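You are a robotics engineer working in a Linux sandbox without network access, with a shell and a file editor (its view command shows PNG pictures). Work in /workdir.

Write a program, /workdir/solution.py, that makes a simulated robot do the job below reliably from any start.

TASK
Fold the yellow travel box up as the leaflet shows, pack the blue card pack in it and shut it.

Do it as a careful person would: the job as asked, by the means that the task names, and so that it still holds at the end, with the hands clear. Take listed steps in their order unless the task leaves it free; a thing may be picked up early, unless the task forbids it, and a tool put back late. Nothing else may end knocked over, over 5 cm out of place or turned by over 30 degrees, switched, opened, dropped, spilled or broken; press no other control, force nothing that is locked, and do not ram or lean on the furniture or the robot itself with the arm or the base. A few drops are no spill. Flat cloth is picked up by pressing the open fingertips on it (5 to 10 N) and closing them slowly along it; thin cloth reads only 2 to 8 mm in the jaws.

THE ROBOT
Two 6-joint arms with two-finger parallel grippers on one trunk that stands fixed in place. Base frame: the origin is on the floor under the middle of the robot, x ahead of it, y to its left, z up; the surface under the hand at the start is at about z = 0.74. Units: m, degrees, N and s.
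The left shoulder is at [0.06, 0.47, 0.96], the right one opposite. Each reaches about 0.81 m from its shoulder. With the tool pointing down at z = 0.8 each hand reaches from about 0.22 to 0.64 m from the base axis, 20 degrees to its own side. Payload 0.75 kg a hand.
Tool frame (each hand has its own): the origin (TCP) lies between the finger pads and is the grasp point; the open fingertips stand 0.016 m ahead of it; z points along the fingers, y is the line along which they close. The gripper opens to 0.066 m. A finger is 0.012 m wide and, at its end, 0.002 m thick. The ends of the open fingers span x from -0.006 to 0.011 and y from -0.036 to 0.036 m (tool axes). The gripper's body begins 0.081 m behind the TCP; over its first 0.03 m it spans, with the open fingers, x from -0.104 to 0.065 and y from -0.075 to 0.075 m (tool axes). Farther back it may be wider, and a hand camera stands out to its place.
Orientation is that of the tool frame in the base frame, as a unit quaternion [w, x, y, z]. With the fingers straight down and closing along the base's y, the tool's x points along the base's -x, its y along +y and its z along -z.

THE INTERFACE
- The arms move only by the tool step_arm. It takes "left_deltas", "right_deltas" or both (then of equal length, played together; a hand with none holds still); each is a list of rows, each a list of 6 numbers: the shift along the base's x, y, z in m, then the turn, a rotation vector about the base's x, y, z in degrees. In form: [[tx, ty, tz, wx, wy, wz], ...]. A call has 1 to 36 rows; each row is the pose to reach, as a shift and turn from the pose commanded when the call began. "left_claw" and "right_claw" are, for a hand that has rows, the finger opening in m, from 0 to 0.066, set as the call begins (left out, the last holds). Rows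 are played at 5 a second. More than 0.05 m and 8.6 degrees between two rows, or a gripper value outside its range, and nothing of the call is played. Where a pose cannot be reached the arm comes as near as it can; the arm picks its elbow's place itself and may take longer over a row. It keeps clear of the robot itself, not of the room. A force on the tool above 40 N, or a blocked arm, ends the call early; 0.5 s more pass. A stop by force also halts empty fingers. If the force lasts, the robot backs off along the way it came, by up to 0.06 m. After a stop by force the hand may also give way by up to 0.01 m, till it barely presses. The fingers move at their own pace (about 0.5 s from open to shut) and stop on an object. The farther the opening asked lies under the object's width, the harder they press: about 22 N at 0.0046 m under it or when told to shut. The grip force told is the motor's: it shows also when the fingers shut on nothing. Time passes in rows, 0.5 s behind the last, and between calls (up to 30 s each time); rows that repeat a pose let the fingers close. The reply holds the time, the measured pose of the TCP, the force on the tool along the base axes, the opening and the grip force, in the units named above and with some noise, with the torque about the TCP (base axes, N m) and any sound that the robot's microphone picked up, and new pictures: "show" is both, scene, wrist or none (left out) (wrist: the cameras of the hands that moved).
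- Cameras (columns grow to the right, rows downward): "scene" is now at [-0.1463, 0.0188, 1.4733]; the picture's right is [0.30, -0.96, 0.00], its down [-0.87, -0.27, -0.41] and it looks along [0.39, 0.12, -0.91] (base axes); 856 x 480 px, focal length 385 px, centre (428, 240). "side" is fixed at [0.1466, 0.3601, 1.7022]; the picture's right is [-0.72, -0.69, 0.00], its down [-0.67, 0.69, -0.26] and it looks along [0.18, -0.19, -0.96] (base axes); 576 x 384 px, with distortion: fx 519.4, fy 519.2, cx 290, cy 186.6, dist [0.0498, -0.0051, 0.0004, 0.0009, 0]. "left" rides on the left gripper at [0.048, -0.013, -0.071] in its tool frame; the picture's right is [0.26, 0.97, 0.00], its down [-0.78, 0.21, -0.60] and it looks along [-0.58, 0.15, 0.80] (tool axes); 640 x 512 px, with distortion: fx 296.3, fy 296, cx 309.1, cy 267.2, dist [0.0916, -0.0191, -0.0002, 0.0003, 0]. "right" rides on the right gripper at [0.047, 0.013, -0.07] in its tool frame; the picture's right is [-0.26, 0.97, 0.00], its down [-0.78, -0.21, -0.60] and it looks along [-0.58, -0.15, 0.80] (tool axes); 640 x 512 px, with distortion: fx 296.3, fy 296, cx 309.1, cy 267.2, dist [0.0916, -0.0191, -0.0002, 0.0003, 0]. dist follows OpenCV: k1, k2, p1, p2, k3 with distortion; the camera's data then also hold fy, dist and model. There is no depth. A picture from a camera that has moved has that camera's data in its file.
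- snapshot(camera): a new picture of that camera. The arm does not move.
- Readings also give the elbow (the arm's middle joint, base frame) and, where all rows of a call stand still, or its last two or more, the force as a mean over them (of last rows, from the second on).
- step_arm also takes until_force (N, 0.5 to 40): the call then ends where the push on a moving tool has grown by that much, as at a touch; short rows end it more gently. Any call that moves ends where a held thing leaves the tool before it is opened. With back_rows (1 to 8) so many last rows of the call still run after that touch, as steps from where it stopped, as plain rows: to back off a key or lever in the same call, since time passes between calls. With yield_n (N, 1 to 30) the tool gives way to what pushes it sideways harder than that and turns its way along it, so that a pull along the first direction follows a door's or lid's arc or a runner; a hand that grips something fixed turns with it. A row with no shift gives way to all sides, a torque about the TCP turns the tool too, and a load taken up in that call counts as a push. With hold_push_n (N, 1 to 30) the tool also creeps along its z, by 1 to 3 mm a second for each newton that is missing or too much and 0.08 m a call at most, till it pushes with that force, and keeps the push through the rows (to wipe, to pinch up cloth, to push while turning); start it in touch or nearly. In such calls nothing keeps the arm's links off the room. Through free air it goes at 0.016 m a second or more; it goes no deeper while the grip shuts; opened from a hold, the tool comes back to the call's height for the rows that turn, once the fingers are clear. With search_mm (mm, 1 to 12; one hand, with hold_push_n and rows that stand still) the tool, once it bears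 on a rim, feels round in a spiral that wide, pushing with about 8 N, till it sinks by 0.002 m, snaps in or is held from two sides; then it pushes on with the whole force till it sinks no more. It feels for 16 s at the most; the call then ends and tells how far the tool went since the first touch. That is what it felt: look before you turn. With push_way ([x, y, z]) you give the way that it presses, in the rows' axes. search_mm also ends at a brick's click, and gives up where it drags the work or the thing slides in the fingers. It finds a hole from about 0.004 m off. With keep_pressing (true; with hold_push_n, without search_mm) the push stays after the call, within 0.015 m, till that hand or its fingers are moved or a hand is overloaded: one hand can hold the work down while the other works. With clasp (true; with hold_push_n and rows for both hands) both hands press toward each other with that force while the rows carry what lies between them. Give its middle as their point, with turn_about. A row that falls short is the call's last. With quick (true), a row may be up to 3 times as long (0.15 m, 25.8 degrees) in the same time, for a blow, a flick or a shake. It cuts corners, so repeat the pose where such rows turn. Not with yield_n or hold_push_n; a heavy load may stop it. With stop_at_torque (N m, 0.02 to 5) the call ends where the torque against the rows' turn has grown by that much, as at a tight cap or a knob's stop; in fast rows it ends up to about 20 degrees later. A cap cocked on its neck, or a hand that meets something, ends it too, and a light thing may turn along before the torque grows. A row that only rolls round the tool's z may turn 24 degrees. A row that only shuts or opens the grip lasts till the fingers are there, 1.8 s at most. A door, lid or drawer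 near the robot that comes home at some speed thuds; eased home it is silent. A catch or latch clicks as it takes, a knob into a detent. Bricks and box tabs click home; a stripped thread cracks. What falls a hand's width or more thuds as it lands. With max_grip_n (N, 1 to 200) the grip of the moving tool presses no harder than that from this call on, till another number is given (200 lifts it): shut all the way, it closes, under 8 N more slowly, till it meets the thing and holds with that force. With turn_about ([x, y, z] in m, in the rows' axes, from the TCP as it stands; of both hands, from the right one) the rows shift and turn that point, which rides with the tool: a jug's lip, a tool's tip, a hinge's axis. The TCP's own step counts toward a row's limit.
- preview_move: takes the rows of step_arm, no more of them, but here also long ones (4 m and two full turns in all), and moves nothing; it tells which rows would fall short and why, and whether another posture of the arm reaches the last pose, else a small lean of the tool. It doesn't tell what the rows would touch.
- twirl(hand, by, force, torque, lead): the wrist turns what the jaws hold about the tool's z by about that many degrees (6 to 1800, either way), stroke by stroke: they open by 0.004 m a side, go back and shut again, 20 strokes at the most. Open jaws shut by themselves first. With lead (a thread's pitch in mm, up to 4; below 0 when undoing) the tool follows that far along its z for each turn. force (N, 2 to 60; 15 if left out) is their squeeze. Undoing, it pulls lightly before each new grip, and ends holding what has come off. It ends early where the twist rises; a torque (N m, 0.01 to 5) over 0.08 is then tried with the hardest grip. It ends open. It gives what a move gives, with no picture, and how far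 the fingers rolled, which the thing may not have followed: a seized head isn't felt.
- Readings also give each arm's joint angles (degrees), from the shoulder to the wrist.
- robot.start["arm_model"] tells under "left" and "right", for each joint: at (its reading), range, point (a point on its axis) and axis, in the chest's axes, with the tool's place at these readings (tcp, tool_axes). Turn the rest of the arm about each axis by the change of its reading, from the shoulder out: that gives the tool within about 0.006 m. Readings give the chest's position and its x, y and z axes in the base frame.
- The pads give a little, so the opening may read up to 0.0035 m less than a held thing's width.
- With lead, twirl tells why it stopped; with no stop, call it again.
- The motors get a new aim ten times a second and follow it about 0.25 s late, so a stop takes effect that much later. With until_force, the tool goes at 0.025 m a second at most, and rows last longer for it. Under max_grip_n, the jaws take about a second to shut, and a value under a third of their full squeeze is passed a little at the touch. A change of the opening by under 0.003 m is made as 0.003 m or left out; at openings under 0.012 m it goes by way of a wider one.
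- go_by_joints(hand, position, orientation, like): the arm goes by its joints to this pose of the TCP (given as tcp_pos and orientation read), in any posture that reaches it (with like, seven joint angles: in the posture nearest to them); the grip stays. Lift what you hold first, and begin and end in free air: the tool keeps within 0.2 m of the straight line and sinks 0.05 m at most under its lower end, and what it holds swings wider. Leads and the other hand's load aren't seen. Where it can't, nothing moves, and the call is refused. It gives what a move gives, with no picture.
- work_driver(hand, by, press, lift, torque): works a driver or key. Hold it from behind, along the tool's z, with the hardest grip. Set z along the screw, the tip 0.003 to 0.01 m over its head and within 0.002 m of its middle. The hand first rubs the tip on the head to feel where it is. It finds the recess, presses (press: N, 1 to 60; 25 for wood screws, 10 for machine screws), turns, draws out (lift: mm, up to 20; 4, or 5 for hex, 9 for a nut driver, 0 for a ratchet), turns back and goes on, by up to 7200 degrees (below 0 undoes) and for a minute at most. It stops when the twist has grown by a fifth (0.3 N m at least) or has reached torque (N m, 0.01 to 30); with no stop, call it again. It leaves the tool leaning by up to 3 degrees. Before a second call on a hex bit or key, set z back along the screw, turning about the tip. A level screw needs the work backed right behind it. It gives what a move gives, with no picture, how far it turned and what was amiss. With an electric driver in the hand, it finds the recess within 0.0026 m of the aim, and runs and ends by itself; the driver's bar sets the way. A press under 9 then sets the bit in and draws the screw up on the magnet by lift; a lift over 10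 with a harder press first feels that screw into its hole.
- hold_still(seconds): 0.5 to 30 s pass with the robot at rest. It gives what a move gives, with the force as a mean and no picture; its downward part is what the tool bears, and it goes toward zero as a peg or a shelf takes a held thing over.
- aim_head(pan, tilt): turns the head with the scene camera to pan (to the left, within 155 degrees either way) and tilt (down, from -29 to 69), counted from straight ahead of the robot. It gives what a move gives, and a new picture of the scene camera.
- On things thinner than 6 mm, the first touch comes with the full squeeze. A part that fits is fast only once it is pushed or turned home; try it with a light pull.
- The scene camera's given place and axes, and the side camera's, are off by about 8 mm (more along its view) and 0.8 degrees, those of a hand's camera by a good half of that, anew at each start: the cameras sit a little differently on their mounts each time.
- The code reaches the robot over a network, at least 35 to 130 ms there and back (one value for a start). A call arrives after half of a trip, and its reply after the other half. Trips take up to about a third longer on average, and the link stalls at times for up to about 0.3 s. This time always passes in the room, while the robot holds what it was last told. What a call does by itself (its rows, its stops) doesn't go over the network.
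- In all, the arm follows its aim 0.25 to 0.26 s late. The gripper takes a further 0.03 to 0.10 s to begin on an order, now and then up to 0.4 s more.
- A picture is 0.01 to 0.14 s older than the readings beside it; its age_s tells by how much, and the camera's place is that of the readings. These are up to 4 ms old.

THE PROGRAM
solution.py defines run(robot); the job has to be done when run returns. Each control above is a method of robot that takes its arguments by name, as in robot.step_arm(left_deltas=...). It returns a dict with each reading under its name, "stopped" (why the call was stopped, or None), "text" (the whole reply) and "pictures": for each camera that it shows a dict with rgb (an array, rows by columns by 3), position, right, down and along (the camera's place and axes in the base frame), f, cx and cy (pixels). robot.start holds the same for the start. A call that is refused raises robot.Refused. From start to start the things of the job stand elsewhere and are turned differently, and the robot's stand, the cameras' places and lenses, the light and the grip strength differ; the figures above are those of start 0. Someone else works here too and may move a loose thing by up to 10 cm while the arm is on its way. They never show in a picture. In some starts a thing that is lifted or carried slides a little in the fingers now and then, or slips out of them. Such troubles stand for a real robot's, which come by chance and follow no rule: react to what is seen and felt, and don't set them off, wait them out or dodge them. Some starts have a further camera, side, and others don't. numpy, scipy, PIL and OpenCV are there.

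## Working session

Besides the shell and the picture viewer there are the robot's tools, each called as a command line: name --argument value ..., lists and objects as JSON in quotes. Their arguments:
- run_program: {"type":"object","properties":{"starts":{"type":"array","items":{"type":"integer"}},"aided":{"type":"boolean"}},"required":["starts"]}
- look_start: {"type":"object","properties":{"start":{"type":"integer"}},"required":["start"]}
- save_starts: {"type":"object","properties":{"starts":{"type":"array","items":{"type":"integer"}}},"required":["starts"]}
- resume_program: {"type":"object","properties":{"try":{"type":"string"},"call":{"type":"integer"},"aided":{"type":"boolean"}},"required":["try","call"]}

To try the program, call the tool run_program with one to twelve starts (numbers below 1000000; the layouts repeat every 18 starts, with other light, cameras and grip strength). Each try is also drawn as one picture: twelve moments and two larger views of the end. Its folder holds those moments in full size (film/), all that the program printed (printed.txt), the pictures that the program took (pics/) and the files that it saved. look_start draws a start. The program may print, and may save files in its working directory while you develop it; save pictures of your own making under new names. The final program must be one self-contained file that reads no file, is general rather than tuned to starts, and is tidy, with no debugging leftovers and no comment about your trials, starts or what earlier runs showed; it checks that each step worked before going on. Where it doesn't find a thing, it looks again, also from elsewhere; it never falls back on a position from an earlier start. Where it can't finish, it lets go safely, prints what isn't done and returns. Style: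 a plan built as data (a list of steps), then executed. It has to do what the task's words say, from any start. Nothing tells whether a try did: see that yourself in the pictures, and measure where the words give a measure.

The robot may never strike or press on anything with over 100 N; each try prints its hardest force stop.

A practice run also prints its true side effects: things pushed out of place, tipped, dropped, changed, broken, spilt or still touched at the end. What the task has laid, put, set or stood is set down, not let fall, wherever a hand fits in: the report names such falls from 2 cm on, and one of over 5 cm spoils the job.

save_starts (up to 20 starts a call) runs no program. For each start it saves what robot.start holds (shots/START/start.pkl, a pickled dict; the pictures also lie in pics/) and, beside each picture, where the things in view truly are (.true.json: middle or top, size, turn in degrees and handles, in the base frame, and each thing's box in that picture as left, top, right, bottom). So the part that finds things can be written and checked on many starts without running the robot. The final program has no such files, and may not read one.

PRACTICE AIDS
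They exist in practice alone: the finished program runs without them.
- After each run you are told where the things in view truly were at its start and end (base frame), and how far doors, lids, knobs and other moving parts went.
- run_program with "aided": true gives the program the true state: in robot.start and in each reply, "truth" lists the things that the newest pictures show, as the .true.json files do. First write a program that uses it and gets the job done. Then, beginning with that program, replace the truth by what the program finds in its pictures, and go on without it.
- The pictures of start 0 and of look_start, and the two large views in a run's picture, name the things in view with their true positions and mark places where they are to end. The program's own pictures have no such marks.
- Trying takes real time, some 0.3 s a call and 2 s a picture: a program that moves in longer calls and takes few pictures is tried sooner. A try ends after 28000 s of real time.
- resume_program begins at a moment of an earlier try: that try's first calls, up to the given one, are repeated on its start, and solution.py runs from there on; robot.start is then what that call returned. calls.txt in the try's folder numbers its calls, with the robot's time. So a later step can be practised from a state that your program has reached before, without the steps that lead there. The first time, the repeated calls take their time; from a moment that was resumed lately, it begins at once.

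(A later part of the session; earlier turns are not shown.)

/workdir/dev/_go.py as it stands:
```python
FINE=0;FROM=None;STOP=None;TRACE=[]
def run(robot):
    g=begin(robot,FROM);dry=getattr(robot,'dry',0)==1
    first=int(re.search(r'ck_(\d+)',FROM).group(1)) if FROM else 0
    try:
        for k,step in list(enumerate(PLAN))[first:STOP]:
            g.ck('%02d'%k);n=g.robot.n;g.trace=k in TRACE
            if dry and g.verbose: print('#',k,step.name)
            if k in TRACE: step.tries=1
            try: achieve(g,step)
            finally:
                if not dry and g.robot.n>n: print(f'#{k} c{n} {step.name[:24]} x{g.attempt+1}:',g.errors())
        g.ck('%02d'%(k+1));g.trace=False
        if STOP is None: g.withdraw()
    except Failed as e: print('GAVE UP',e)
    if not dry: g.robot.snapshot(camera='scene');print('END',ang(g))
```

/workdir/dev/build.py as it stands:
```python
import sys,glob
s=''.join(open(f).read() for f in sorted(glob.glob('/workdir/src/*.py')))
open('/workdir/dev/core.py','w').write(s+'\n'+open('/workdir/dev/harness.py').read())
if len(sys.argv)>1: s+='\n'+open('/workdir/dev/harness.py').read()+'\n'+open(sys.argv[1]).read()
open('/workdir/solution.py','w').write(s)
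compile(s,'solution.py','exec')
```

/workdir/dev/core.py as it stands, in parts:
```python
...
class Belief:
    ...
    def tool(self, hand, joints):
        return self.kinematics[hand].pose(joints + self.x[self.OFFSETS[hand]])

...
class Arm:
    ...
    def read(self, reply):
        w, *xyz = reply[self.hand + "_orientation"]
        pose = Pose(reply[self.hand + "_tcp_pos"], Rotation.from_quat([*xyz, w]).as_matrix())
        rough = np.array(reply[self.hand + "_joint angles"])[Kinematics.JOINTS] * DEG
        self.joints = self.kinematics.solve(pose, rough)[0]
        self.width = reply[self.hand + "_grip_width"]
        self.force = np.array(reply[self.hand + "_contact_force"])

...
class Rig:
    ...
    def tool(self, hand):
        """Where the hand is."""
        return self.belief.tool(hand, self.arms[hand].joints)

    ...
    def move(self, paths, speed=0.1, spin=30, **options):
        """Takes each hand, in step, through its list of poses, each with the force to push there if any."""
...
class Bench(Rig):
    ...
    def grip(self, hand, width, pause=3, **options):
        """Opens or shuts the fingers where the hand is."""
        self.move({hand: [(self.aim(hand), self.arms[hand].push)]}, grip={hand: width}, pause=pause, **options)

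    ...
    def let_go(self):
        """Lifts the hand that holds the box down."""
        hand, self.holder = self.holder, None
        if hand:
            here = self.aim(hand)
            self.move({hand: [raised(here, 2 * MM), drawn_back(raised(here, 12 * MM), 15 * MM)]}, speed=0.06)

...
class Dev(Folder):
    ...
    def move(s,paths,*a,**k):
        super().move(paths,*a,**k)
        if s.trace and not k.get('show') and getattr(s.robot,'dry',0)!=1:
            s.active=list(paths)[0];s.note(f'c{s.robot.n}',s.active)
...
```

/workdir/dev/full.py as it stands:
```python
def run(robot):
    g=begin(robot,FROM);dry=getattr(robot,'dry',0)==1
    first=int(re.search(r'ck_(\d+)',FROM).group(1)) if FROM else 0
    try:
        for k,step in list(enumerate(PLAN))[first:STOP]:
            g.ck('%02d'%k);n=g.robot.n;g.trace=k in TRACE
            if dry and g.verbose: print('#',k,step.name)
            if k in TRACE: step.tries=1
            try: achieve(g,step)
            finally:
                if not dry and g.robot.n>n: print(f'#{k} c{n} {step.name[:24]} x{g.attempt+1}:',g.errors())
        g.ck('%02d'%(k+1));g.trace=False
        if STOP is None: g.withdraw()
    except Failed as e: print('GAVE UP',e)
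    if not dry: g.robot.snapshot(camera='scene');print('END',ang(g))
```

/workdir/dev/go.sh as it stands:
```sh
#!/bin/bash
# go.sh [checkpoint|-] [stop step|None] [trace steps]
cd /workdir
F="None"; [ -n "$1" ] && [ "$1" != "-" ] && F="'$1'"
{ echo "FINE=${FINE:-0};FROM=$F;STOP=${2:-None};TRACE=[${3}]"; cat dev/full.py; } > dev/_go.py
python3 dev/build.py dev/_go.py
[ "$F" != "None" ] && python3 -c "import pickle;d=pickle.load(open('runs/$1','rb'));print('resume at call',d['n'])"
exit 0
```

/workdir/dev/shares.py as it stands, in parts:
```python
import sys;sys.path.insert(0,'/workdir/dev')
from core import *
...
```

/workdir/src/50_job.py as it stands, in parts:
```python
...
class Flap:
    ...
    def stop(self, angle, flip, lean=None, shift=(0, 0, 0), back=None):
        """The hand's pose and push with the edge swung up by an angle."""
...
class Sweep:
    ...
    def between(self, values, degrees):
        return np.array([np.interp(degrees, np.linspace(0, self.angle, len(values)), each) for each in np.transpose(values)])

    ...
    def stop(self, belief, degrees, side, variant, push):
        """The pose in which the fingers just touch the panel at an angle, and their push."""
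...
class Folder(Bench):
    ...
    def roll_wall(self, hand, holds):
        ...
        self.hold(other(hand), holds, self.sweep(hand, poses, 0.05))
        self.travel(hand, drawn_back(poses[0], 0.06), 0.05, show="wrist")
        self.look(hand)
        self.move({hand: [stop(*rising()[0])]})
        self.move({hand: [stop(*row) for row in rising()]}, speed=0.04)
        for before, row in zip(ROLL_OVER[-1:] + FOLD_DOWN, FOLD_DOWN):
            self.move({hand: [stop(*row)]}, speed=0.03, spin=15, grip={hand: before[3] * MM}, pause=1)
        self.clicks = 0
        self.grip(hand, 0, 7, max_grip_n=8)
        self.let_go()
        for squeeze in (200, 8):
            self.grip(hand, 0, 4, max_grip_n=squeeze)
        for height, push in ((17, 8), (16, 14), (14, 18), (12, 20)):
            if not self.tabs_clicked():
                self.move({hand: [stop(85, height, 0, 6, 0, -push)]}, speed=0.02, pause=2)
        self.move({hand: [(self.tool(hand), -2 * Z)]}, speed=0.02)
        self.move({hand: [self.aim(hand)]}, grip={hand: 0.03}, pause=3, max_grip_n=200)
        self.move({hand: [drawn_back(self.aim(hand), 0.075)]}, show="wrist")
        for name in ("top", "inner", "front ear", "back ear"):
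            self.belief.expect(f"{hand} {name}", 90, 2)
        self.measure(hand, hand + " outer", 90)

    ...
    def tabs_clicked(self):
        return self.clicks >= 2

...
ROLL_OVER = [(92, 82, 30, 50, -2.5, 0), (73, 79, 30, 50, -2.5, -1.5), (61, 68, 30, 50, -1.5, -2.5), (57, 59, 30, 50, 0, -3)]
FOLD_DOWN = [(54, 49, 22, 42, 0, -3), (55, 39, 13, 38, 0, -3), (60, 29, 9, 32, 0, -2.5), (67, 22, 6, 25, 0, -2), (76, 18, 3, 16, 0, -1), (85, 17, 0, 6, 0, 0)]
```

```bash
cd /workdir; for s in 0 2 13; do echo == $s; awk '/^#17/{exit} {print}' runs/068_start$s/printed.txt | cut -c1-140 | { [ $s = 0 ] && awk '/^#11/{print;exit} {print}' || cat; } | grep -v "exp .* got .* true [0-9-]* (calls [0-9] [a-z]* lead [0-9]*)$" ; done
```

```text
== 0
   c3 pack scene False [303. -53.] [0.315, -0.048, 0.752]
#0 c0 find the blank, the pack x1: box 264 224 -27
   c14 pack right False [ 430. -290.] [0.425, -0.294, 0.752]
#1 c9 slide the pack out of th x1: box 264 224 -27
#2 c14 square the blank up x2: box 272 64 -2
#3 c28 match the hands to their x1: box 272 64 -2
#4 c36 tip a wing up as a handl x1: box 274 67 -4 lw=17
   c61 fit right 30 0.44 
#5 c59 raise the back wall x1: box 274 66 -4 back=44 lw=18
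#6 c70 slide the box out x1: box 302 34 -1 back=41 lw=18
#7 c78 raise the back wall clea x1: box 304 38 -1 back=66 lw=18
#8 c88 slide the box farther ou x1: box 387 28 0 back=62(66!) lw=18
   c114 fit left 66 0.34 LOST
#9 c96 raise the front wall x2: box 398 25 -7 front=34 back=60(66!)
#10 c127 crease the front wall x1: box 413 26 -16 front=84 back=59(66!) lfe=-1(-5!)
Trying to crease the back wall: the left hand has no room to work.
#11 c139 crease the back wall x2: box 359 30 -2 front=72(78!) back=93 lid=7 lbe=-14(-10!) lw=13(18!) rbe=-14
== 2
   c3 pack scene False [423. -54.] [0.422, -0.052, 0.752]
#0 c0 find the blank, the pack x1: box 379 239 32
   c14 pack right False [ 430. -292.] [0.432, -0.287, 0.752]
#1 c9 slide the pack out of th x1: box 379 239 32
#2 c14 square the blank up x1: box 343 67 2
#3 c22 match the hands to their x1: box 343 67 2
#4 c30 tip a wing up as a handl x1: box 344 70 1 lw=19
#5 c46 raise the back wall x1: box 345 68 0 back=51 lw=19
   c62 fit left 35 0.50 
   c66 fit left 37 0.53 
#6 c58 slide the box out x1: box 399 38 0 back=47(53!) lw=19
   c83 fit left 77 0.39 LOST
#9 c66 raise the front wall x3: box 409 33 -7 front=35 back=46(52!)
   c119 STOPPED stopped in row 9 (right hand): the force on the tool passed its limit at 40 N (the readings are from after the
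Trying to crease the front wall: a move was cut short: stopped in row 9 (right hand): the force on the tool passed its limit at 40 N (the re
#10 c109 crease the front wall x2: box 430 24 -16 front=79 lw=18
#11 c133 crease the back wall x1: box 411 39 -3 front=62(78!) lid=9 lbe=-9 lw=14 rbe=-9
   c157 fit left 14 0.29 LOST
Trying to fold the left front ear in: the box is not where it was.
   c163 fit left 0 0.00 
   c170 fit left 4 0.18 LOST
Trying to fold the left front ear in: the box is not where it was.
   c176 fit left 0 0.00 
   c183 fit left 11 0.39 
#12 c150 fold the left front ear  x3: box 409 28 -3 front=72 back=87 lid=8 lfe=96 lbe=-8 lw=14 rbe=-8
#13 c188 fold the left back ear i x1: box 409 28 -3 front=72 back=83 lid=8 lfe=96 lw=14 rbe=-8
#14 c197 fold the right front ear x1: box 409 29 -3 front=72 back=83 lid=8 lfe=96 rfe=92 rbe=-8
#15 c209 fold the right back ear  x1: box 408 30 -3 front=72 back=82 lid=8 lfe=96 rfe=92 rbe=91
#16 c215 set the front wall uprig x3: box 416 23 -9 front=79 back=82 lid=8 lfe=96 lw=14 rfe=92 rbe=90(94!)
   c242 fit left 26 0.44 
   c247 fit right 42 0.35 LOST
Trying to lean the lid back: the box is not where it was.
   c253 fit left 0 0.00 
   c255 fit left 0 0.00 
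== 13
   c3 pack scene False [ 405. -149.] [0.396, -0.156, 0.752]
#0 c0 find the blank, the pack x1: box 368 112 -19
   c14 pack right False [ 431. -288.] [0.428, -0.286, 0.752]
#1 c9 slide the pack out of th x1: box 368 112 -19
#2 c14 square the blank up x1: box 337 65 -1
#3 c22 match the hands to their x1: box 337 65 -1
   c49 fit left 46 0.51 
#4 c30 tip a wing up as a handl x1: box 340 70 -3 lw=19
#5 c53 raise the back wall x1: box 342 72 -4 back=52 lw=20
Trying to slide the box out: the left hand cannot reach [0.39 0.19 0.82].
#6 c65 slide the box out x2: box 393 38 -2 lw=20
#9 c80 raise the front wall x1: box 397 37 -4 front=35 back=47(53!)
#10 c98 crease the front wall x1: box 405 37 -9 front=87 back=47(52!) lfe=-6 rfe=-6
   c124 fit left 37 0.54 
#11 c111 crease the back wall x1: box 403 38 -2 front=76 lid=7 lbe=-11 lw=15 rfe=-6 rbe=-11
#12 c129 fold the left front ear  x1: box 403 37 -2 front=78 lid=7 lbe=-11 lw=15 rfe=-6 rbe=-11
#13 c144 fold the left back ear i x1: box 402 36 -2 front=78 back=85 lid=7 lw=15 rfe=-6
#14 c154 fold the right front ear x1: box 402 37 -2 front=78 back=85 lid=6 lw=15 rfe=92
#15 c166 fold the right back ear  x1: box 402 38 -2 front=78 back=84 lid=6 rfe=92
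#16 c172 set the front wall uprig x1: box 404 36 -4 front=87 back=84 lid=6 lw=15 rfe=92
```

```bash
cd /workdir; FINE=0 dev/go.sh 068_start0/ck_19.pkl 20 19
```

```text
resume at call 281
```

resume_program --try "068_start0" --call 281 --aided true

```text
start 0: the program ran to its end; ended at 979 s after 50 calls; force stops 0; side effects: none; picture: runs/069_start0/film.png
truly, at the start (base frame, m): yellow travel box middle [0.264, 0.224, 0.741], turned -117.0 degrees; blue card pack middle [0.315, -0.048, 0.752], turned -65.0 degrees; yellow travel box inside top [0.267, 0.222, 0.742], turned -117.0 degrees; yellow travel box right back ear middle [0.281, 0.088, 0.741], turned to 0.0 degrees (shut 90.0, open 0.0); yellow travel box right lid wing middle [0.36, 0.061, 0.741], turned to 0.0 degrees (shut 90.0, open 0.0); yellow travel box right inner wall middle [0.187, 0.077, 0.741], turned to 0.0 degrees (shut 90.0, open 0.0); yellow travel box right wall top middle [0.199, 0.099, 0.741], turned to 0.0 degrees (shut 90.0, open 0.0); yellow travel box right outer wall middle [0.211, 0.122, 0.741], turned to 0.0 degrees (shut 90.0, open 0.0); yellow travel box back wall middle [0.334, 0.187, 0.741], turned to -0.0 degrees (shut 90.0, open 0.0); yellow travel box lid middle [0.404, 0.151, 0.741], turned to -0.0 degrees (shut 90.0, open 0.0); yellow travel box left inner wall middle [0.34, 0.371, 0.741], turned to 0.0 degrees (shut 90.0, open 0.0); yellow travel box left wall top middle [0.328, 0.348, 0.741], turned to 0.0 degrees (shut 90.0, open 0.0); yellow travel box tuck flap middle [0.471, 0.116, 0.741], turned to -0.0 degrees (shut 90.0, open 0.0); yellow travel box left front ear middle [0.246, 0.36, 0.741], turned to -0.0 degrees (shut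 90.0, open 0.0); yellow travel box left outer wall middle [0.316, 0.325, 0.741], turned to -0.0 degrees (shut 90.0, open 0.0); yellow travel box left back ear middle [0.385, 0.288, 0.741], turned to 0.0 degrees (shut 90.0, open 0.0)
truly, at the end (base frame, m): yellow travel box middle [0.352, 0.034, 0.741], turned -103.0 degrees; blue card pack middle [0.425, -0.294, 0.752], turned -65.0 degrees; yellow travel box inside top [0.356, 0.033, 0.742], turned -103.0 degrees; yellow travel box right inner wall middle [0.33, -0.062, 0.792], turned to 43.9 degrees (shut 90.0, open 0.0); yellow travel box left front ear middle [0.34, 0.129, 0.765], turned to 85.8 degrees (shut 90.0, open 0.0); yellow travel box front wall middle [0.296, 0.047, 0.764], turned to 84.2 degrees (shut 90.0, open 0.0); yellow travel box left back ear middle [0.406, 0.111, 0.766], turned to 91.4 degrees (shut 90.0, open 0.0); yellow travel box right wall top middle [0.325, -0.083, 0.78], turned to 58.3 degrees (shut 90.0, open 0.0); yellow travel box right front ear middle [0.299, -0.045, 0.765], turned to 87.9 degrees (shut 90.0, open 0.0); yellow travel box back wall middle [0.41, 0.02, 0.764], turned to 83.2 degrees (shut 90.0, open 0.0); yellow travel box left outer wall middle [0.379, 0.145, 0.741], turned to 0.5 degrees (shut 90.0, open 0.0); yellow travel box right outer wall middle [0.328, -0.069, 0.759], turned to 50.7 degrees (shut 90.0, open 0.0); yellow travel box right back ear middle [0.366, -0.061, 0.766], turned to 88.5 degrees (shut 90.0, open 0.0); yellow travel box right lid wing middle [0.403, -0.081, 0.843], turned to 0.1 degrees (shut 90.0, open 0.0); yellow travel box left wall top middle [0.385, 0.17, 0.741], turned to 0.5 degrees (shut 90.0, open 0.0); yellow travel box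 lid middle [0.426, 0.016, 0.841], turned to -7.7 degrees (shut 90.0, open 0.0)
truly, parts that move: yellow travel box right back ear turns from 90 (shut) to 0 (open) degrees: 0 at the start, -28.8 to 153.7 on the way, 88.5 at the end; yellow travel box right lid wing turns from 90 (shut) to 0 (open) degrees: 0 at the start, 0 to 0.2 on the way, 0.1 at the end; yellow travel box right inner wall turns from 90 (shut) to 0 (open) degrees: 0 at the start, 0 to 84 on the way, 43.9 at the end; yellow travel box right wall top turns from 90 (shut) to 0 (open) degrees: 0 at the start, -0.2 to 101.3 on the way, 58.3 at the end; yellow travel box right outer wall turns from 90 (shut) to 0 (open) degrees: 0 at the start, -0.2 to 90.6 on the way, 50.7 at the end; yellow travel box back wall turns from 90 (shut) to 0 (open) degrees: -0 at the start, -0.1 to 152.8 on the way, 83.2 at the end; yellow travel box lid turns from 90 (shut) to 0 (open) degrees: -0 at the start, -21.2 to 18.1 on the way, -7.7 at the end; yellow travel box left inner wall turns from 90 (shut) to 0 (open) degrees: 0 at the start, 0 to 0.6 on the way, 0 at the end
 l: tip [-15.  36.   1.] f [ 4. -4. 14.] w0  box 365 23 -6 t0 
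[3] c290 r: tip [  -8. -196.   65.] f [ 1.  1. -1.] w50 | hold [-15.  36.   1.] [ 3. -2. 13.] box 365 23 -6 t0 
[4] c293 r: tip [ -32. -235.    4.] f [-1. -2.  2.] w50 | hold [-16.  36.   1.] [ 4. -3. 14.] box 365 23 -6 t0 
[5] c295 r: tip [ -32. -103.   33.] f [-1. -1.  3.] w50 | hold [-16.  36.   1.] [ 3. -1. 15.] box 365 24 -6 t0 ri=13 ro=90 rt=64
[6] c297 r: tip [ -34. -101.   29.] f [-2. -3.  2.] w50 | hold [-16.  36.   1.] [ 2. -2. 15.] box 365 24 -6 t0 ri=11 ro=91 rt=82
[7] c299 r: tip [-35. -97.  28.] f [-1. -3.  2.] w42 | hold [-16.  36.   1.] [ 3. -2. 14.] box 365 24 -6 t0 front=85 rfe=94 ri=16 rt=94
[8] c301 r: tip [-36. -96.  23.] f [-1. -3.  2.] w38 | hold [-16.  36.   1.] [ 2. -3. 14.] box 365 24 -6 t0 front=86 rbe=89 rfe=90 ri=24 ro=89 rt=101
[9] c303 r: tip [-37. -95.  19.] f [-2. -2.  3.] w32 | hold [-16.  36.   1.] [ 3. -2. 14.] box 365 24 -6 t0 ri=39
[10] c305 r: tip [-37. -96.  18.] f [-2. -3.  2.] w26 | hold [-16.  36.   1.] [ 4. -2. 15.] box 365 24 -6 t0 rfe=89 ri=51
[11] c307 r: tip [-38. -84.  18.] f [ 0. -1.  1.] w16 | hold [-16.  36.   1.] [ 3. -2. 15.] box 365 24 -6 t0 ri=61
[12] c309 r: tip [-38. -84.  18.] f [ 0. -0.  2.] w15 | hold [-16.  36.   1.] [ 2. -1. 15.] box 364 24 -6 t0 ri=62 rt=100
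[13] c311 l: tip [-18.  41.  26.] f [ 2. -2. -2.] w0  box 364 23 -6 t0 ri=64 rt=99
[14] c313 r: tip [-38. -85.  18.] f [-2. -4.  1.] w14  box 364 23 -6 t0 front=85 ri=69 rt=95
[15] c315 r: tip [-38. -84.  18.] f [-0. -1.  3.] w14  box 364 24 -6 t0 ri=70 rt=94
[16] c317 r: tip [-38. -84.  18.] f [ 3.  4. 11.] w14  box 364 24 -6 t0 
[17] c319 r: tip [-38. -85.  18.] f [ 3.  5. 12.] w14  box 364 24 -6 t0 ri=71
[18] c321 r: tip [-39. -84.  15.] f [ 2.  6. 14.] w15  box 364 24 -6 t0 
[19] c323 r: tip [-40. -84.  11.] f [ 2.  6. 15.] w16  box 364 23 -6 t0 
[20] c325 r: tip [-40. -84.  11.] f [ 0. -0. -1.] w14  box 364 25 -6 t0 ri=84 rt=85
[21] c327 r: tip [-39. -82.  13.] f [ 1.  2. -2.] w30  box 363 20 -4 t1 ri=68 ro=88 rt=81
   c329 fit right 52 0.38 LOST
   c329 fit right 69 0.23 LOST
   c330 right outer: exp 90 got 62 true 51 (calls 1 scene lead 12) WRONG
#19 c281 fold the right inner wal x1: box 352 34 -13 front=84 back=83(88!) lid=-8(-12!) lfe=86(94!) lbe=91(98!) ro=51(62!) rt=58(90!) ri=44(90!)
GAVE UP the robot could not fold the right inner wall over the ears
END box [0.352, 0.034, 0.741] -13 t0 back=83 front=84 lbe=91 lfe=86 lo=0 lt=0 lid=-8 rbe=88 rfe=88 ri=44 ro=51 rt=58
```

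```bash
cd /workdir; cat > /tmp/e.py <<'E'
import sys;sys.path.insert(0,'/workdir/dev');from sub import *
f='src/50_job.py'
sub(f,"(60, 29, 9, 32, 0, -2.5), (67, 22, 6, 25, 0, -2), (76, 18, 3, 16, 0, -1), (85, 17, 0, 6, 0, 0)]","(60, 28, 9, 33, 0, -2.5), (66, 18, 6, 27, 0, -2), (73, 11, 3, 19, 0, -1), (85, 9, 0, 6, 0, 0)]")
between(f,"        self.grip(hand, 0, 7, max_grip_n=8)\n","        self.move({hand: [(self.tool(hand), -2 * Z)]}",'''        self.grip(hand, 0, 7, max_grip_n=200)
        self.move({hand: [stop(85, 9, 0, 6, 0, 4)]}, pause=2)
        self.let_go()
        for height, push in ((9, 8), (8, 14), (7, 18)):
            if not self.tabs_clicked():
                self.move({hand: [stop(85, height, 0, 6, 0, -push)]}, speed=0.02, pause=2)
''')
E
python3 /tmp/e.py; FINE=0 dev/go.sh 068_start0/ck_19.pkl 20 19; cat > dev/quiet.txt <<'E'
E
```

```text
resume at call 281
```

resume_program --try "068_start0" --call 281 --aided true

```text
start 0: the program ran to its end; ended at 974 s after 45 calls; force stops 0; side effects: none; picture: runs/070_start0/film.png
truly, at the start (base frame, m): yellow travel box middle [0.264, 0.224, 0.741], turned -117.0 degrees; blue card pack middle [0.315, -0.048, 0.752], turned -65.0 degrees; yellow travel box inside top [0.267, 0.222, 0.742], turned -117.0 degrees; yellow travel box right back ear middle [0.281, 0.088, 0.741], turned to 0.0 degrees (shut 90.0, open 0.0); yellow travel box right lid wing middle [0.36, 0.061, 0.741], turned to 0.0 degrees (shut 90.0, open 0.0); yellow travel box right inner wall middle [0.187, 0.077, 0.741], turned to 0.0 degrees (shut 90.0, open 0.0); yellow travel box right wall top middle [0.199, 0.099, 0.741], turned to 0.0 degrees (shut 90.0, open 0.0); yellow travel box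 right outer wall middle [0.211, 0.122, 0.741], turned to 0.0 degrees (shut 90.0, open 0.0); yellow travel box back wall middle [0.334, 0.187, 0.741], turned to -0.0 degrees (shut 90.0, open 0.0); yellow travel box lid middle [0.404, 0.151, 0.741], turned to -0.0 degrees (shut 90.0, open 0.0); yellow travel box left inner wall middle [0.34, 0.371, 0.741], turned to 0.0 degrees (shut 90.0, open 0.0); yellow travel box left wall top middle [0.328, 0.348, 0.741], turned to 0.0 degrees (shut 90.0, open 0.0); yellow travel box tuck flap middle [0.471, 0.116, 0.741], turned to -0.0 degrees (shut 90.0, open 0.0); yellow travel box left front ear middle [0.246, 0.36, 0.741], turned to -0.0 degrees (shut 90.0, open 0.0); yellow travel box left outer wall middle [0.316, 0.325, 0.741], turned to -0.0 degrees (shut 90.0, open 0.0); yellow travel box left back ear middle [0.385, 0.288, 0.741], turned to 0.0 degrees (shut 90.0, open 0.0)
truly, at the end (base frame, m): yellow travel box middle [0.366, 0.025, 0.741], turned -96.0 degrees; blue card pack middle [0.425, -0.294, 0.752], turned -65.0 degrees; yellow travel box inside top [0.37, 0.025, 0.742], turned -96.0 degrees; yellow travel box left front ear middle [0.343, 0.116, 0.765], turned to 91.9 degrees (shut 90.0, open 0.0); yellow travel box front wall middle [0.309, 0.032, 0.764], turned to 84.6 degrees (shut 90.0, open 0.0); yellow travel box left back ear middle [0.409, 0.109, 0.764], turned to 91.5 degrees (shut 90.0, open 0.0); yellow travel box right wall top middle [0.356, -0.063, 0.788], turned to 82.0 degrees (shut 90.0, open 0.0); yellow travel box right front ear middle [0.323, -0.059, 0.765], turned to 89.4 degrees (shut 90.0, open 0.0); yellow travel box left outer wall middle [0.379, 0.139, 0.741], turned to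 0.3 degrees (shut 90.0, open 0.0); yellow travel box right inner wall middle [0.357, -0.06, 0.766], turned to 97.0 degrees (shut 90.0, open 0.0); yellow travel box right outer wall middle [0.356, -0.065, 0.765], turned to 89.4 degrees (shut 90.0, open 0.0); yellow travel box back wall middle [0.423, 0.019, 0.765], turned to 88.0 degrees (shut 90.0, open 0.0); yellow travel box left wall top middle [0.382, 0.165, 0.741], turned to -0.1 degrees (shut 90.0, open 0.0); yellow travel box right back ear middle [0.389, -0.066, 0.764], turned to 89.5 degrees (shut 90.0, open 0.0); yellow travel box lid middle [0.433, 0.018, 0.842], turned to -8.3 degrees (shut 90.0, open 0.0); yellow travel box right lid wing middle [0.423, -0.081, 0.845], turned to 0.1 degrees (shut 90.0, open 0.0)
truly, parts that move: yellow travel box right back ear turns from 90 (shut) to 0 (open) degrees: 0 at the start, 0 to 91.6 on the way, 89.5 at the end; yellow travel box right lid wing turns from 90 (shut) to 0 (open) degrees: 0 at the start, 0 to 0.1 on the way, 0.1 at the end; yellow travel box right inner wall turns from 90 (shut) to 0 (open) degrees: 0 at the start, 0 to 106.7 on the way, 97 at the end; yellow travel box right wall top turns from 90 (shut) to 0 (open) degrees: 0 at the start, 0 to 100.9 on the way, 82 at the end; yellow travel box right outer wall turns from 90 (shut) to 0 (open) degrees: 0 at the start, 0 to 90.6 on the way, 89.4 at the end; yellow travel box back wall turns from 90 (shut) to 0 (open) degrees: -0 at the start, -0 to 88.5 on the way, 88 at the end; yellow travel box lid turns from 90 (shut) to 0 (open) degrees: -0 at the start, -8.5 to -0 on the way, -8.3 at the end; yellow travel box left inner wall turns from 90 (shut) to 0 (open) degrees: 0 at the start, 0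 to 0 on the way, 0 at the end
[0] c282 l: tip [-16.   3.  27.] f [ 2. -3. -3.] w0  box 364 25 -6 t0 back=88 front=84 lbe=92 lfe=92 lw=13 lid=-8 rbe=92 rfe=91 ri=1 ro=32 rt=1
[1] c286 l: tip [-15.  35.   1.] f [-5.  5. 13.] w0  box 365 23 -6 t0 
[2] c288 l: tip [-15.  36.   1.] f [ 5. -3. 15.] w0  box 365 23 -6 t0 
[3] c290 r: tip [  -8. -196.   65.] f [ 1.  1. -0.] w50 | hold [-15.  35.   1.] [ 5. -4. 14.] box 365 23 -6 t0 
[4] c293 r: tip [ -32. -234.    4.] f [-1. -1.  2.] w50 | hold [-16.  36.   1.] [ 4. -3. 14.] box 365 24 -6 t0 
[5] c295 r: tip [ -33. -103.   32.] f [-1. -1.  3.] w50 | hold [-16.  36.   1.] [ 3. -1. 15.] box 365 24 -6 t0 ri=13 ro=91 rt=64
[6] c297 r: tip [ -34. -101.   29.] f [-2. -3.  2.] w50 | hold [-17.  36.   1.] [ 3. -2. 15.] box 365 24 -6 t0 ri=11 rt=83
[7] c299 r: tip [-36. -97.  29.] f [-1. -3.  3.] w42 | hold [-16.  36.   1.] [ 4. -3. 15.] box 365 24 -6 t0 front=85 rfe=92 ri=13 ro=90 rt=96
[8] c301 r: tip [-36. -96.  22.] f [-1. -3.  2.] w38 | hold [-16.  36.   1.] [ 3. -2. 13.] box 365 24 -6 t0 front=86 rbe=91 rfe=90 ri=26 ro=89 rt=101
[9] c303 r: tip [-37. -96.  15.] f [-2. -3.  2.] w33 | hold [-16.  36.   1.] [ 3. -2. 14.] box 365 24 -6 t0 rbe=90 ri=43
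[10] c305 r: tip [-37. -96.  10.] f [-2. -3.  2.] w28 | hold [-17.  36.   1.] [ 3. -2. 15.] box 365 24 -6 t0 ri=54
[11] c307 r: tip [-38. -84.  11.] f [-0.  0.  1.] w20 | hold [-17.  36.   1.] [ 3. -2. 15.] box 365 24 -6 t0 rbe=89 rfe=89 ri=61 rt=100
[12] c309 r: tip [-38. -88.  12.] f [-3. -7.  7.] w6 | hold [-17.  37.   1.] [ 3. -1. 15.] box 365 24 -6 t0 front=85 rbe=90 rfe=90 ri=107 ro=90 rt=74
[13] c311 r: tip [-38. -88.  12.] f [-0. -1. -4.] w6 | hold [-17.  37.   1.] [ 1. -0. 17.] box 365 24 -6 t0 
[14] c313 l: tip [-19.  42.  26.] f [ 2. -2. -2.] w0  box 367 28 -6 t1 ri=106
[15] c315 r: tip [-37. -86.  12.] f [ 2.  2. 13.] w5  box 366 26 -6 t1 ri=105 rt=75
[16] c317 r: tip [-37. -86.  12.] f [ 1.  0. 16.] w5  box 366 26 -6 t1 ri=104 rt=77
[17] c319 r: tip [-37. -86.  11.] f [ 1. -0. 21.] w6  box 366 26 -6 t1 ri=100 rt=81
[18] c321 r: tip [-37. -86.  11.] f [ 0.  1. -2.] w6  box 366 26 -6 t0 ri=98 rt=82
[19] c323 r: tip [-36. -84.  14.] f [ 0.  1. -2.] w30  box 366 25 -6 t0 rfe=89 ri=97 ro=89
   c325 right outer: exp 90 got 89 true 89 (calls 0 right lead 26)
#19 c281 fold the right inner wal x1: box 366 25 -6 front=85 lid=-8 lfe=92 lbe=92(98!) rt=82(90!) ri=97(90!)
END box [0.366, 0.025, 0.741] -6 t0 back=88 front=85 lbe=92 lfe=92 lid=-8 rbe=90 rfe=89 ri=97 ro=89 rt=82
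```

```bash
cd /workdir; cat > /tmp/e.py <<'E'
import sys;sys.path.insert(0,'/workdir/dev');from sub import *
f='src/50_job.py'
between(f,"        self.grip(hand, 0, 7, max_grip_n=200)\n","        self.move({hand: [(self.tool(hand), -2 * Z)]}",'''        for squeeze in (200, 8):
            self.grip(hand, 0, 6, max_grip_n=squeeze)
        self.let_go()
        for push in (8, 12, 16, 20):
            if not self.tabs_clicked():
                self.move({hand: [stop(85, 9, 0, 6, 0, -push)]}, speed=0.02, pause=2)
''')
E
python3 /tmp/e.py; FINE=0 dev/go.sh 068_start0/ck_19.pkl 21 19,20
```

```text
resume at call 281
```

resume_program --try "068_start0" --call 281 --aided true

```text
start 0: the program ran to its end; ended at 956 s after 29 calls; force stops 1, the hardest at 40 N; side effects: travel box is still touched; travel box right side is still touched; travel box right inner is still touched; picture: runs/071_start0/film.png
truly, at the start (base frame, m): yellow travel box middle [0.264, 0.224, 0.741], turned -117.0 degrees; blue card pack middle [0.315, -0.048, 0.752], turned -65.0 degrees; yellow travel box inside top [0.267, 0.222, 0.742], turned -117.0 degrees; yellow travel box right back ear middle [0.281, 0.088, 0.741], turned to 0.0 degrees (shut 90.0, open 0.0); yellow travel box right lid wing middle [0.36, 0.061, 0.741], turned to 0.0 degrees (shut 90.0, open 0.0); yellow travel box right inner wall middle [0.187, 0.077, 0.741], turned to 0.0 degrees (shut 90.0, open 0.0); yellow travel box right wall top middle [0.199, 0.099, 0.741], turned to 0.0 degrees (shut 90.0, open 0.0); yellow travel box right outer wall middle [0.211, 0.122, 0.741], turned to 0.0 degrees (shut 90.0, open 0.0); yellow travel box back wall middle [0.334, 0.187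, 0.741], turned to -0.0 degrees (shut 90.0, open 0.0); yellow travel box lid middle [0.404, 0.151, 0.741], turned to -0.0 degrees (shut 90.0, open 0.0); yellow travel box left inner wall middle [0.34, 0.371, 0.741], turned to 0.0 degrees (shut 90.0, open 0.0); yellow travel box left wall top middle [0.328, 0.348, 0.741], turned to 0.0 degrees (shut 90.0, open 0.0); yellow travel box tuck flap middle [0.471, 0.116, 0.741], turned to -0.0 degrees (shut 90.0, open 0.0); yellow travel box left front ear middle [0.246, 0.36, 0.741], turned to -0.0 degrees (shut 90.0, open 0.0); yellow travel box left outer wall middle [0.316, 0.325, 0.741], turned to -0.0 degrees (shut 90.0, open 0.0); yellow travel box left back ear middle [0.385, 0.288, 0.741], turned to 0.0 degrees (shut 90.0, open 0.0)
truly, at the end (base frame, m): yellow travel box middle [0.366, 0.025, 0.741], turned -96.0 degrees; blue card pack middle [0.425, -0.294, 0.752], turned -65.0 degrees; yellow travel box inside top [0.37, 0.024, 0.742], turned -96.0 degrees; yellow travel box right front ear middle [0.323, -0.06, 0.765], turned to 89.5 degrees (shut 90.0, open 0.0); yellow travel box right inner wall middle [0.357, -0.061, 0.766], turned to 106.5 degrees (shut 90.0, open 0.0); yellow travel box right outer wall middle [0.356, -0.066, 0.765], turned to 89.7 degrees (shut 90.0, open 0.0); yellow travel box right wall top middle [0.356, -0.063, 0.789], turned to 73.8 degrees (shut 90.0, open 0.0); yellow travel box left front ear middle [0.341, 0.116, 0.765], turned to 91.9 degrees (shut 90.0, open 0.0); yellow travel box front wall middle [0.308, 0.031, 0.764], turned to 84.7 degrees (shut 90.0, open 0.0); yellow travel box right back ear middle [0.389, -0.067, 0.764], turned to 89.5 degrees (shut 90.0,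 open 0.0); yellow travel box left back ear middle [0.408, 0.109, 0.764], turned to 91.6 degrees (shut 90.0, open 0.0); yellow travel box left outer wall middle [0.378, 0.139, 0.741], turned to 0.5 degrees (shut 90.0, open 0.0); yellow travel box back wall middle [0.422, 0.019, 0.765], turned to 87.7 degrees (shut 90.0, open 0.0); yellow travel box left wall top middle [0.381, 0.164, 0.741], turned to -0.1 degrees (shut 90.0, open 0.0); yellow travel box right lid wing middle [0.423, -0.082, 0.845], turned to 0.1 degrees (shut 90.0, open 0.0); yellow travel box lid middle [0.433, 0.018, 0.842], turned to -8.2 degrees (shut 90.0, open 0.0)
truly, parts that move: yellow travel box right back ear turns from 90 (shut) to 0 (open) degrees: 0 at the start, 0 to 91.6 on the way, 89.5 at the end; yellow travel box right lid wing turns from 90 (shut) to 0 (open) degrees: 0 at the start, 0 to 0.1 on the way, 0.1 at the end; yellow travel box right inner wall turns from 90 (shut) to 0 (open) degrees: 0 at the start, 0 to 106.6 on the way, 106.5 at the end; yellow travel box right wall top turns from 90 (shut) to 0 (open) degrees: 0 at the start, 0 to 100.9 on the way, 73.8 at the end; yellow travel box right outer wall turns from 90 (shut) to 0 (open) degrees: 0 at the start, 0 to 90.6 on the way, 89.7 at the end; yellow travel box back wall turns from 90 (shut) to 0 (open) degrees: -0 at the start, -0 to 88.5 on the way, 87.7 at the end; yellow travel box lid turns from 90 (shut) to 0 (open) degrees: -0 at the start, -8.5 to -0 on the way, -8.2 at the end; yellow travel box left inner wall turns from 90 (shut) to 0 (open) degrees: 0 at the start, 0 to 0 on the way, 0 at the end
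[0] c282 l: tip [-16.   3.  27.] f [ 2. -3. -3.] w0  box 364 25 -6 t0 back=88 front=84 lbe=92 lfe=92 lw=13 lid=-8 rbe=92 rfe=91 ri=1 ro=32 rt=1
[1] c286 l: tip [-15.  36.   1.] f [-5.  5. 13.] w0  box 365 24 -6 t0 
[2] c288 l: tip [-15.  36.   1.] f [ 4. -5. 14.] w0  box 365 24 -6 t0 
[3] c290 r: tip [  -9. -196.   65.] f [ 1.  1. -1.] w50 | hold [-15.  36.   1.] [ 3. -3. 13.] box 365 24 -6 t0 
[4] c293 r: tip [ -33. -235.    4.] f [-1. -1.  2.] w50 | hold [-16.  36.   1.] [ 4. -4. 14.] box 365 24 -6 t0 
[5] c295 r: tip [ -33. -104.   33.] f [-1. -1.  4.] w50 | hold [-16.  36.   1.] [ 2. -3. 13.] box 365 24 -6 t0 ri=13 ro=90 rt=63
[6] c297 r: tip [ -34. -101.   29.] f [-1. -3.  1.] w50 | hold [-16.  36.   1.] [ 3. -3. 15.] box 365 24 -6 t0 ri=11 ro=91 rt=83
[7] c299 r: tip [-36. -97.  28.] f [-1. -3.  3.] w42 | hold [-16.  36.   1.] [ 4. -4. 14.] box 365 24 -6 t0 front=85 rfe=94 ri=14 ro=90 rt=95
[8] c301 r: tip [-36. -96.  22.] f [-1. -2.  2.] w38 | hold [-16.  36.   1.] [ 3. -3. 13.] box 365 24 -6 t0 front=86 rbe=91 rfe=90 ri=26 ro=89 rt=101
[9] c303 r: tip [-37. -96.  15.] f [-1. -2.  2.] w33 | hold [-16.  36.   1.] [ 4. -2. 14.] box 365 24 -6 t0 rbe=90 ri=43
[10] c305 r: tip [-37. -96.  11.] f [-2. -2.  2.] w28 | hold [-16.  36.   1.] [ 3. -2. 14.] box 365 24 -6 t0 ri=54
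[11] c307 r: tip [-37. -83.  11.] f [0. 1. 2.] w19 | hold [-17.  36.   1.] [ 3. -3. 14.] box 365 24 -6 t0 rbe=89 rfe=89 ri=62 rt=100
   c309 STOPPED stopped in row 2 (left hand): the force on the tool passed its limit at 40 N (the readings are from after the 
Trying to fold the right inner wall over the ears: a move was cut short: stopped in row 2 (left hand): the force on the tool passed its limit at 40 N (the readings are from after the stop); the commanded pose is now the measured one.
#19 c281 fold the right inner wal x1: box 365 24 -6 front=86 lfe=92 lbe=92(98!) ro=89(34!) rt=100(0!) ri=62(0!)
GAVE UP the robot could not fold the right inner wall over the ears
END box [0.366, 0.025, 0.741] -6 t0 back=88 front=85 lbe=92 lfe=92 lo=0 lid=-8 rbe=90 rfe=90 ri=106 ro=90 rt=74
```

```bash
cd /workdir; cat > /tmp/e.py <<'E'
import sys;sys.path.insert(0,'/workdir/dev');from sub import *
f='src/50_job.py'
sub(f,'''        for squeeze in (200, 8):
            self.grip(hand, 0, 6, max_grip_n=squeeze)
        self.let_go()
''','''        self.grip(hand, 0, 7, max_grip_n=8)
        self.let_go()
        for squeeze in (200, 8):
            self.grip(hand, 0, 6, max_grip_n=squeeze)
''')
f='dev/build.py'
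print(open(f).read())
E
python3 /tmp/e.py; FINE=0 dev/go.sh 068_start0/ck_19.pkl 21 19,20
```

```text
import sys,glob
s=''.join(open(f).read() for f in sorted(glob.glob('/workdir/src/*.py')))
open('/workdir/dev/core.py','w').write(s+'\n'+open('/workdir/dev/harness.py').read())
if len(sys.argv)>1: s+='\n'+open('/workdir/dev/harness.py').read()+'\n'+open(sys.argv[1]).read()
open('/workdir/solution.py','w').write(s)
compile(s,'solution.py','exec')

resume at call 281
```

resume_program --try "068_start0" --call 281 --aided true

```text
start 0: the program ran to its end; ended at 977 s after 47 calls; force stops 0; side effects: none; picture: runs/072_start0/film.png
truly, at the start (base frame, m): yellow travel box middle [0.264, 0.224, 0.741], turned -117.0 degrees; blue card pack middle [0.315, -0.048, 0.752], turned -65.0 degrees; yellow travel box inside top [0.267, 0.222, 0.742], turned -117.0 degrees; yellow travel box right back ear middle [0.281, 0.088, 0.741], turned to 0.0 degrees (shut 90.0, open 0.0); yellow travel box right lid wing middle [0.36, 0.061, 0.741], turned to 0.0 degrees (shut 90.0, open 0.0); yellow travel box right inner wall middle [0.187, 0.077, 0.741], turned to 0.0 degrees (shut 90.0, open 0.0); yellow travel box right wall top middle [0.199, 0.099, 0.741], turned to 0.0 degrees (shut 90.0, open 0.0); yellow travel box right outer wall middle [0.211, 0.122, 0.741], turned to 0.0 degrees (shut 90.0, open 0.0); yellow travel box back wall middle [0.334, 0.187, 0.741], turned to -0.0 degrees (shut 90.0, open 0.0); yellow travel box lid middle [0.404, 0.151, 0.741], turned to -0.0 degrees (shut 90.0, open 0.0); yellow travel box left inner wall middle [0.34, 0.371, 0.741], turned to 0.0 degrees (shut 90.0, open 0.0); yellow travel box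 left wall top middle [0.328, 0.348, 0.741], turned to 0.0 degrees (shut 90.0, open 0.0); yellow travel box tuck flap middle [0.471, 0.116, 0.741], turned to -0.0 degrees (shut 90.0, open 0.0); yellow travel box left front ear middle [0.246, 0.36, 0.741], turned to -0.0 degrees (shut 90.0, open 0.0); yellow travel box left outer wall middle [0.316, 0.325, 0.741], turned to -0.0 degrees (shut 90.0, open 0.0); yellow travel box left back ear middle [0.385, 0.288, 0.741], turned to 0.0 degrees (shut 90.0, open 0.0)
truly, at the end (base frame, m): yellow travel box middle [0.364, 0.024, 0.741], turned -97.0 degrees; blue card pack middle [0.425, -0.294, 0.752], turned -65.0 degrees; yellow travel box inside top [0.368, 0.024, 0.742], turned -97.0 degrees; yellow travel box left front ear middle [0.342, 0.115, 0.764], turned to 91.7 degrees (shut 90.0, open 0.0); yellow travel box front wall middle [0.307, 0.031, 0.764], turned to 86.7 degrees (shut 90.0, open 0.0); yellow travel box left back ear middle [0.407, 0.108, 0.764], turned to 91.4 degrees (shut 90.0, open 0.0); yellow travel box right wall top middle [0.354, -0.064, 0.788], turned to 88.2 degrees (shut 90.0, open 0.0); yellow travel box right front ear middle [0.321, -0.06, 0.764], turned to 89.5 degrees (shut 90.0, open 0.0); yellow travel box left outer wall middle [0.377, 0.138, 0.741], turned to 0.1 degrees (shut 90.0, open 0.0); yellow travel box right inner wall middle [0.354, -0.062, 0.765], turned to 92.4 degrees (shut 90.0, open 0.0); yellow travel box right outer wall middle [0.354, -0.066, 0.765], turned to 89.4 degrees (shut 90.0, open 0.0); yellow travel box back wall middle [0.421, 0.018, 0.765], turned to 88.0 degrees (shut 90.0, open 0.0); yellow travel box left wall top middle [0.38, 0.164, 0.741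], turned to -0.1 degrees (shut 90.0, open 0.0); yellow travel box right back ear middle [0.386, -0.067, 0.764], turned to 89.5 degrees (shut 90.0, open 0.0); yellow travel box lid middle [0.431, 0.017, 0.842], turned to -8.4 degrees (shut 90.0, open 0.0); yellow travel box left lid wing middle [0.439, 0.115, 0.845], turned to 13.2 degrees (shut 90.0, open 0.0)
truly, parts that move: yellow travel box right back ear turns from 90 (shut) to 0 (open) degrees: 0 at the start, 0 to 91.6 on the way, 89.5 at the end; yellow travel box right lid wing turns from 90 (shut) to 0 (open) degrees: 0 at the start, 0 to 0.1 on the way, 0.1 at the end; yellow travel box right inner wall turns from 90 (shut) to 0 (open) degrees: 0 at the start, 0 to 105.9 on the way, 92.4 at the end; yellow travel box right wall top turns from 90 (shut) to 0 (open) degrees: 0 at the start, 0 to 100.9 on the way, 88.2 at the end; yellow travel box right outer wall turns from 90 (shut) to 0 (open) degrees: 0 at the start, 0 to 90.6 on the way, 89.4 at the end; yellow travel box back wall turns from 90 (shut) to 0 (open) degrees: -0 at the start, -0 to 88.5 on the way, 88 at the end; yellow travel box lid turns from 90 (shut) to 0 (open) degrees: -0 at the start, -8.5 to -0 on the way, -8.4 at the end; yellow travel box left inner wall turns from 90 (shut) to 0 (open) degrees: 0 at the start, 0 to 0 on the way, 0 at the end
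 w0  box 365 25 -6 t0 back=88 front=84 lbe=92 lfe=92 lw=13 lid=-8 rbe=92 rfe=91 ri=1 ro=32 rt=1
[1] c286 l: tip [-15.  35.   1.] f [-4.  5. 13.] w0  box 365 23 -6 t0 
[2] c288 l: tip [-15.  35.   1.] f [ 5. -3. 15.] w0  box 365 23 -6 t0 
[3] c290 r: tip [  -8. -195.   65.] f [ 1.  1. -0.] w50 | hold [-15.  35.   1.] [ 5. -4. 14.] box 365 23 -6 t0 
[4] c293 r: tip [ -33. -235.    3.] f [-1. -2.  2.] w50 | hold [-16.  36.   1.] [ 4. -4. 13.] box 365 23 -6 t0 
[5] c295 r: tip [ -33. -103.   32.] f [-1. -3.  3.] w50 | hold [-16.  36.   1.] [ 4. -4. 14.] box 365 23 -6 t0 ri=13 ro=90 rt=64
[6] c297 r: tip [ -34. -101.   29.] f [-0. -3.  2.] w50 | hold [-16.  36.   1.] [ 4. -4. 14.] box 365 23 -6 t0 ri=11 ro=91 rt=82
[7] c299 r: tip [-36. -97.  28.] f [-1. -4.  3.] w42 | hold [-16.  36.   1.] [ 4. -3. 14.] box 365 23 -6 t0 front=85 rfe=94 ri=15 rt=95
[8] c301 r: tip [-36. -96.  22.] f [-1. -3.  2.] w38 | hold [-16.  36.   1.] [ 4. -4. 13.] box 365 23 -6 t0 front=86 rbe=91 rfe=90 ri=26 ro=89 rt=101
[9] c303 r: tip [-37. -96.  15.] f [-1. -3.  2.] w33 | hold [-16.  36.   1.] [ 4. -4. 15.] box 365 23 -6 t0 rbe=90 ri=42
[10] c305 r: tip [-37. -96.  10.] f [-1. -4.  2.] w28 | hold [-16.  36.   1.] [ 3. -4. 15.] box 365 23 -6 t0 ri=54
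[11] c307 r: tip [-38. -84.  11.] f [-1. -0.  0.] w20 | hold [-16.  36.   1.] [ 3. -4. 15.] box 365 23 -6 t0 rbe=89 rfe=89 ri=62 rt=100
[12] c309 r: tip [-38. -83.  11.] f [0. 1. 4.] w17 | hold [-16.  36.   1.] [ 3. -3. 15.] box 365 23 -6 t0 ri=63 rt=99
[13] c311 l: tip [-19.  41.  26.] f [ 2. -2. -2.] w0  box 365 24 -6 t0 front=85 ri=67 rt=96
[14] c313 r: tip [-38. -84.  11.] f [-0. -1.  2.] w5  box 366 27 -6 t0 front=84 rbe=90 rfe=90 ri=106 ro=90 rt=74
[15] c315 r: tip [-38. -84.  11.] f [-1. -0.  3.] w6  box 366 27 -6 t0 
[16] c317 r: tip [-38. -84.  10.] f [3. 5. 9.] w6  box 366 27 -6 t1 rfe=89 ri=95 rt=86
[17] c319 r: tip [-38. -85.   9.] f [ 3.  5. 10.] w6  box 366 27 -6 t1 ri=92 rt=88
   c321 heard click, click
[18] c321 r: tip [-40. -87.   7.] f [ 2.  5. 10.] w6  box 365 24 -7 t1 front=86 rfe=90
[19] c323 r: tip [-41. -87.   6.] f [ 1.  1. -1.] w6  box 364 24 -7 t0 lbe=91
[20] c325 r: tip [-39. -85.   9.] f [ 2.  1. -2.] w30  box 364 24 -7 t0 front=87 ro=89
   c327 right outer: exp 90 got 89 true 89 (calls 0 right lead 26)
#19 c281 fold the right inner wal x1: box 364 24 -7 front=87 lid=-8 lfe=92 lbe=91(98!) lw=13 ri=92
END box [0.364, 0.024, 0.741] -7 t0 back=88 front=87 lbe=91 lfe=92 lw=13 lid=-8 rbe=90 rfe=90 ri=92 ro=89 rt=88
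```

```bash
cd /workdir; awk '/^#6/{p=1} /^#12/{exit} p' runs/068_start2/printed.txt | cut -c1-150; sed -n '67,112p' runs/068_start2/calls.txt | cut -c1-60 | awk '{printf "%s ", $1":"$2} END{print ""}' | cut -c1-300; FINE=0 dev/go.sh 068_start2/ck_09.pkl 10 9
```

```text
#6 c58 slide the box out x1: box 399 38 0 back=47(53!) lw=19
   c83 fit left 77 0.39 LOST
   c83 front: exp 31 got 0 true 0 (calls 0 left lead 64)
   c96 front: exp 31 got -1 true 0 (calls 0 left lead 37)
   c109 front: exp 31 got 35 true 35 (calls 0 left lead 69)
#9 c66 raise the front wall x3: box 409 33 -7 front=35 back=46(52!)
   c119 STOPPED stopped in row 9 (right hand): the force on the tool passed its limit at 40 N (the readings are from after the
Trying to crease the front wall: a move was cut short: stopped in row 9 (right hand): the force on the tool passed its limit at 40 N (the readings are
   c132 front: exp 36 got 78 true 79 (calls 2 scene lead 24)
#10 c109 crease the front wall x2: box 430 24 -16 front=79 lw=18
   c150 back: exp 90 got 91 true 90 (calls 0 left lead 9)
#11 c133 crease the back wall x1: box 411 39 -3 front=62(78!) lid=9 lbe=-9 lw=14 rbe=-9
   c157 fit left 14 0.29 LOST
Trying to fold the left front ear in: the box is not where it was.
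   c163 fit left 0 0.00 
   c164 left front ear: exp -0 got -0 true -2 (calls 2 scene lead 9)
   c170 fit left 4 0.18 LOST
Trying to fold the left front ear in: the box is not where it was.
   c176 fit left 0 0.00 
   c177 left front ear: exp -0 got -0 true -2 (calls 2 scene lead 9)
   c183 fit left 11 0.39 
   c188 left front ear: exp 92 got 96 true 96 (calls 0 left lead 12)
67:214.9 68:216.6 69:218.0 70:220.5 71:222.0 72:222.9 73:224.5 74:226.1 75:227.6 76:229.2 77:231.4 78:231.4 79:233.5 80:234.9 81:237.5 82:239.0 83:240.0 84:245.1 85:246.1 86:247.6 87:249.2 88:250.8 89:252.3 90:254.5 91:254.6 92:256.6 93:258.0 94:260.5 95:262.1 96:263.1 97:268.2 98:269.1 99:270.7 100
resume at call 66
```

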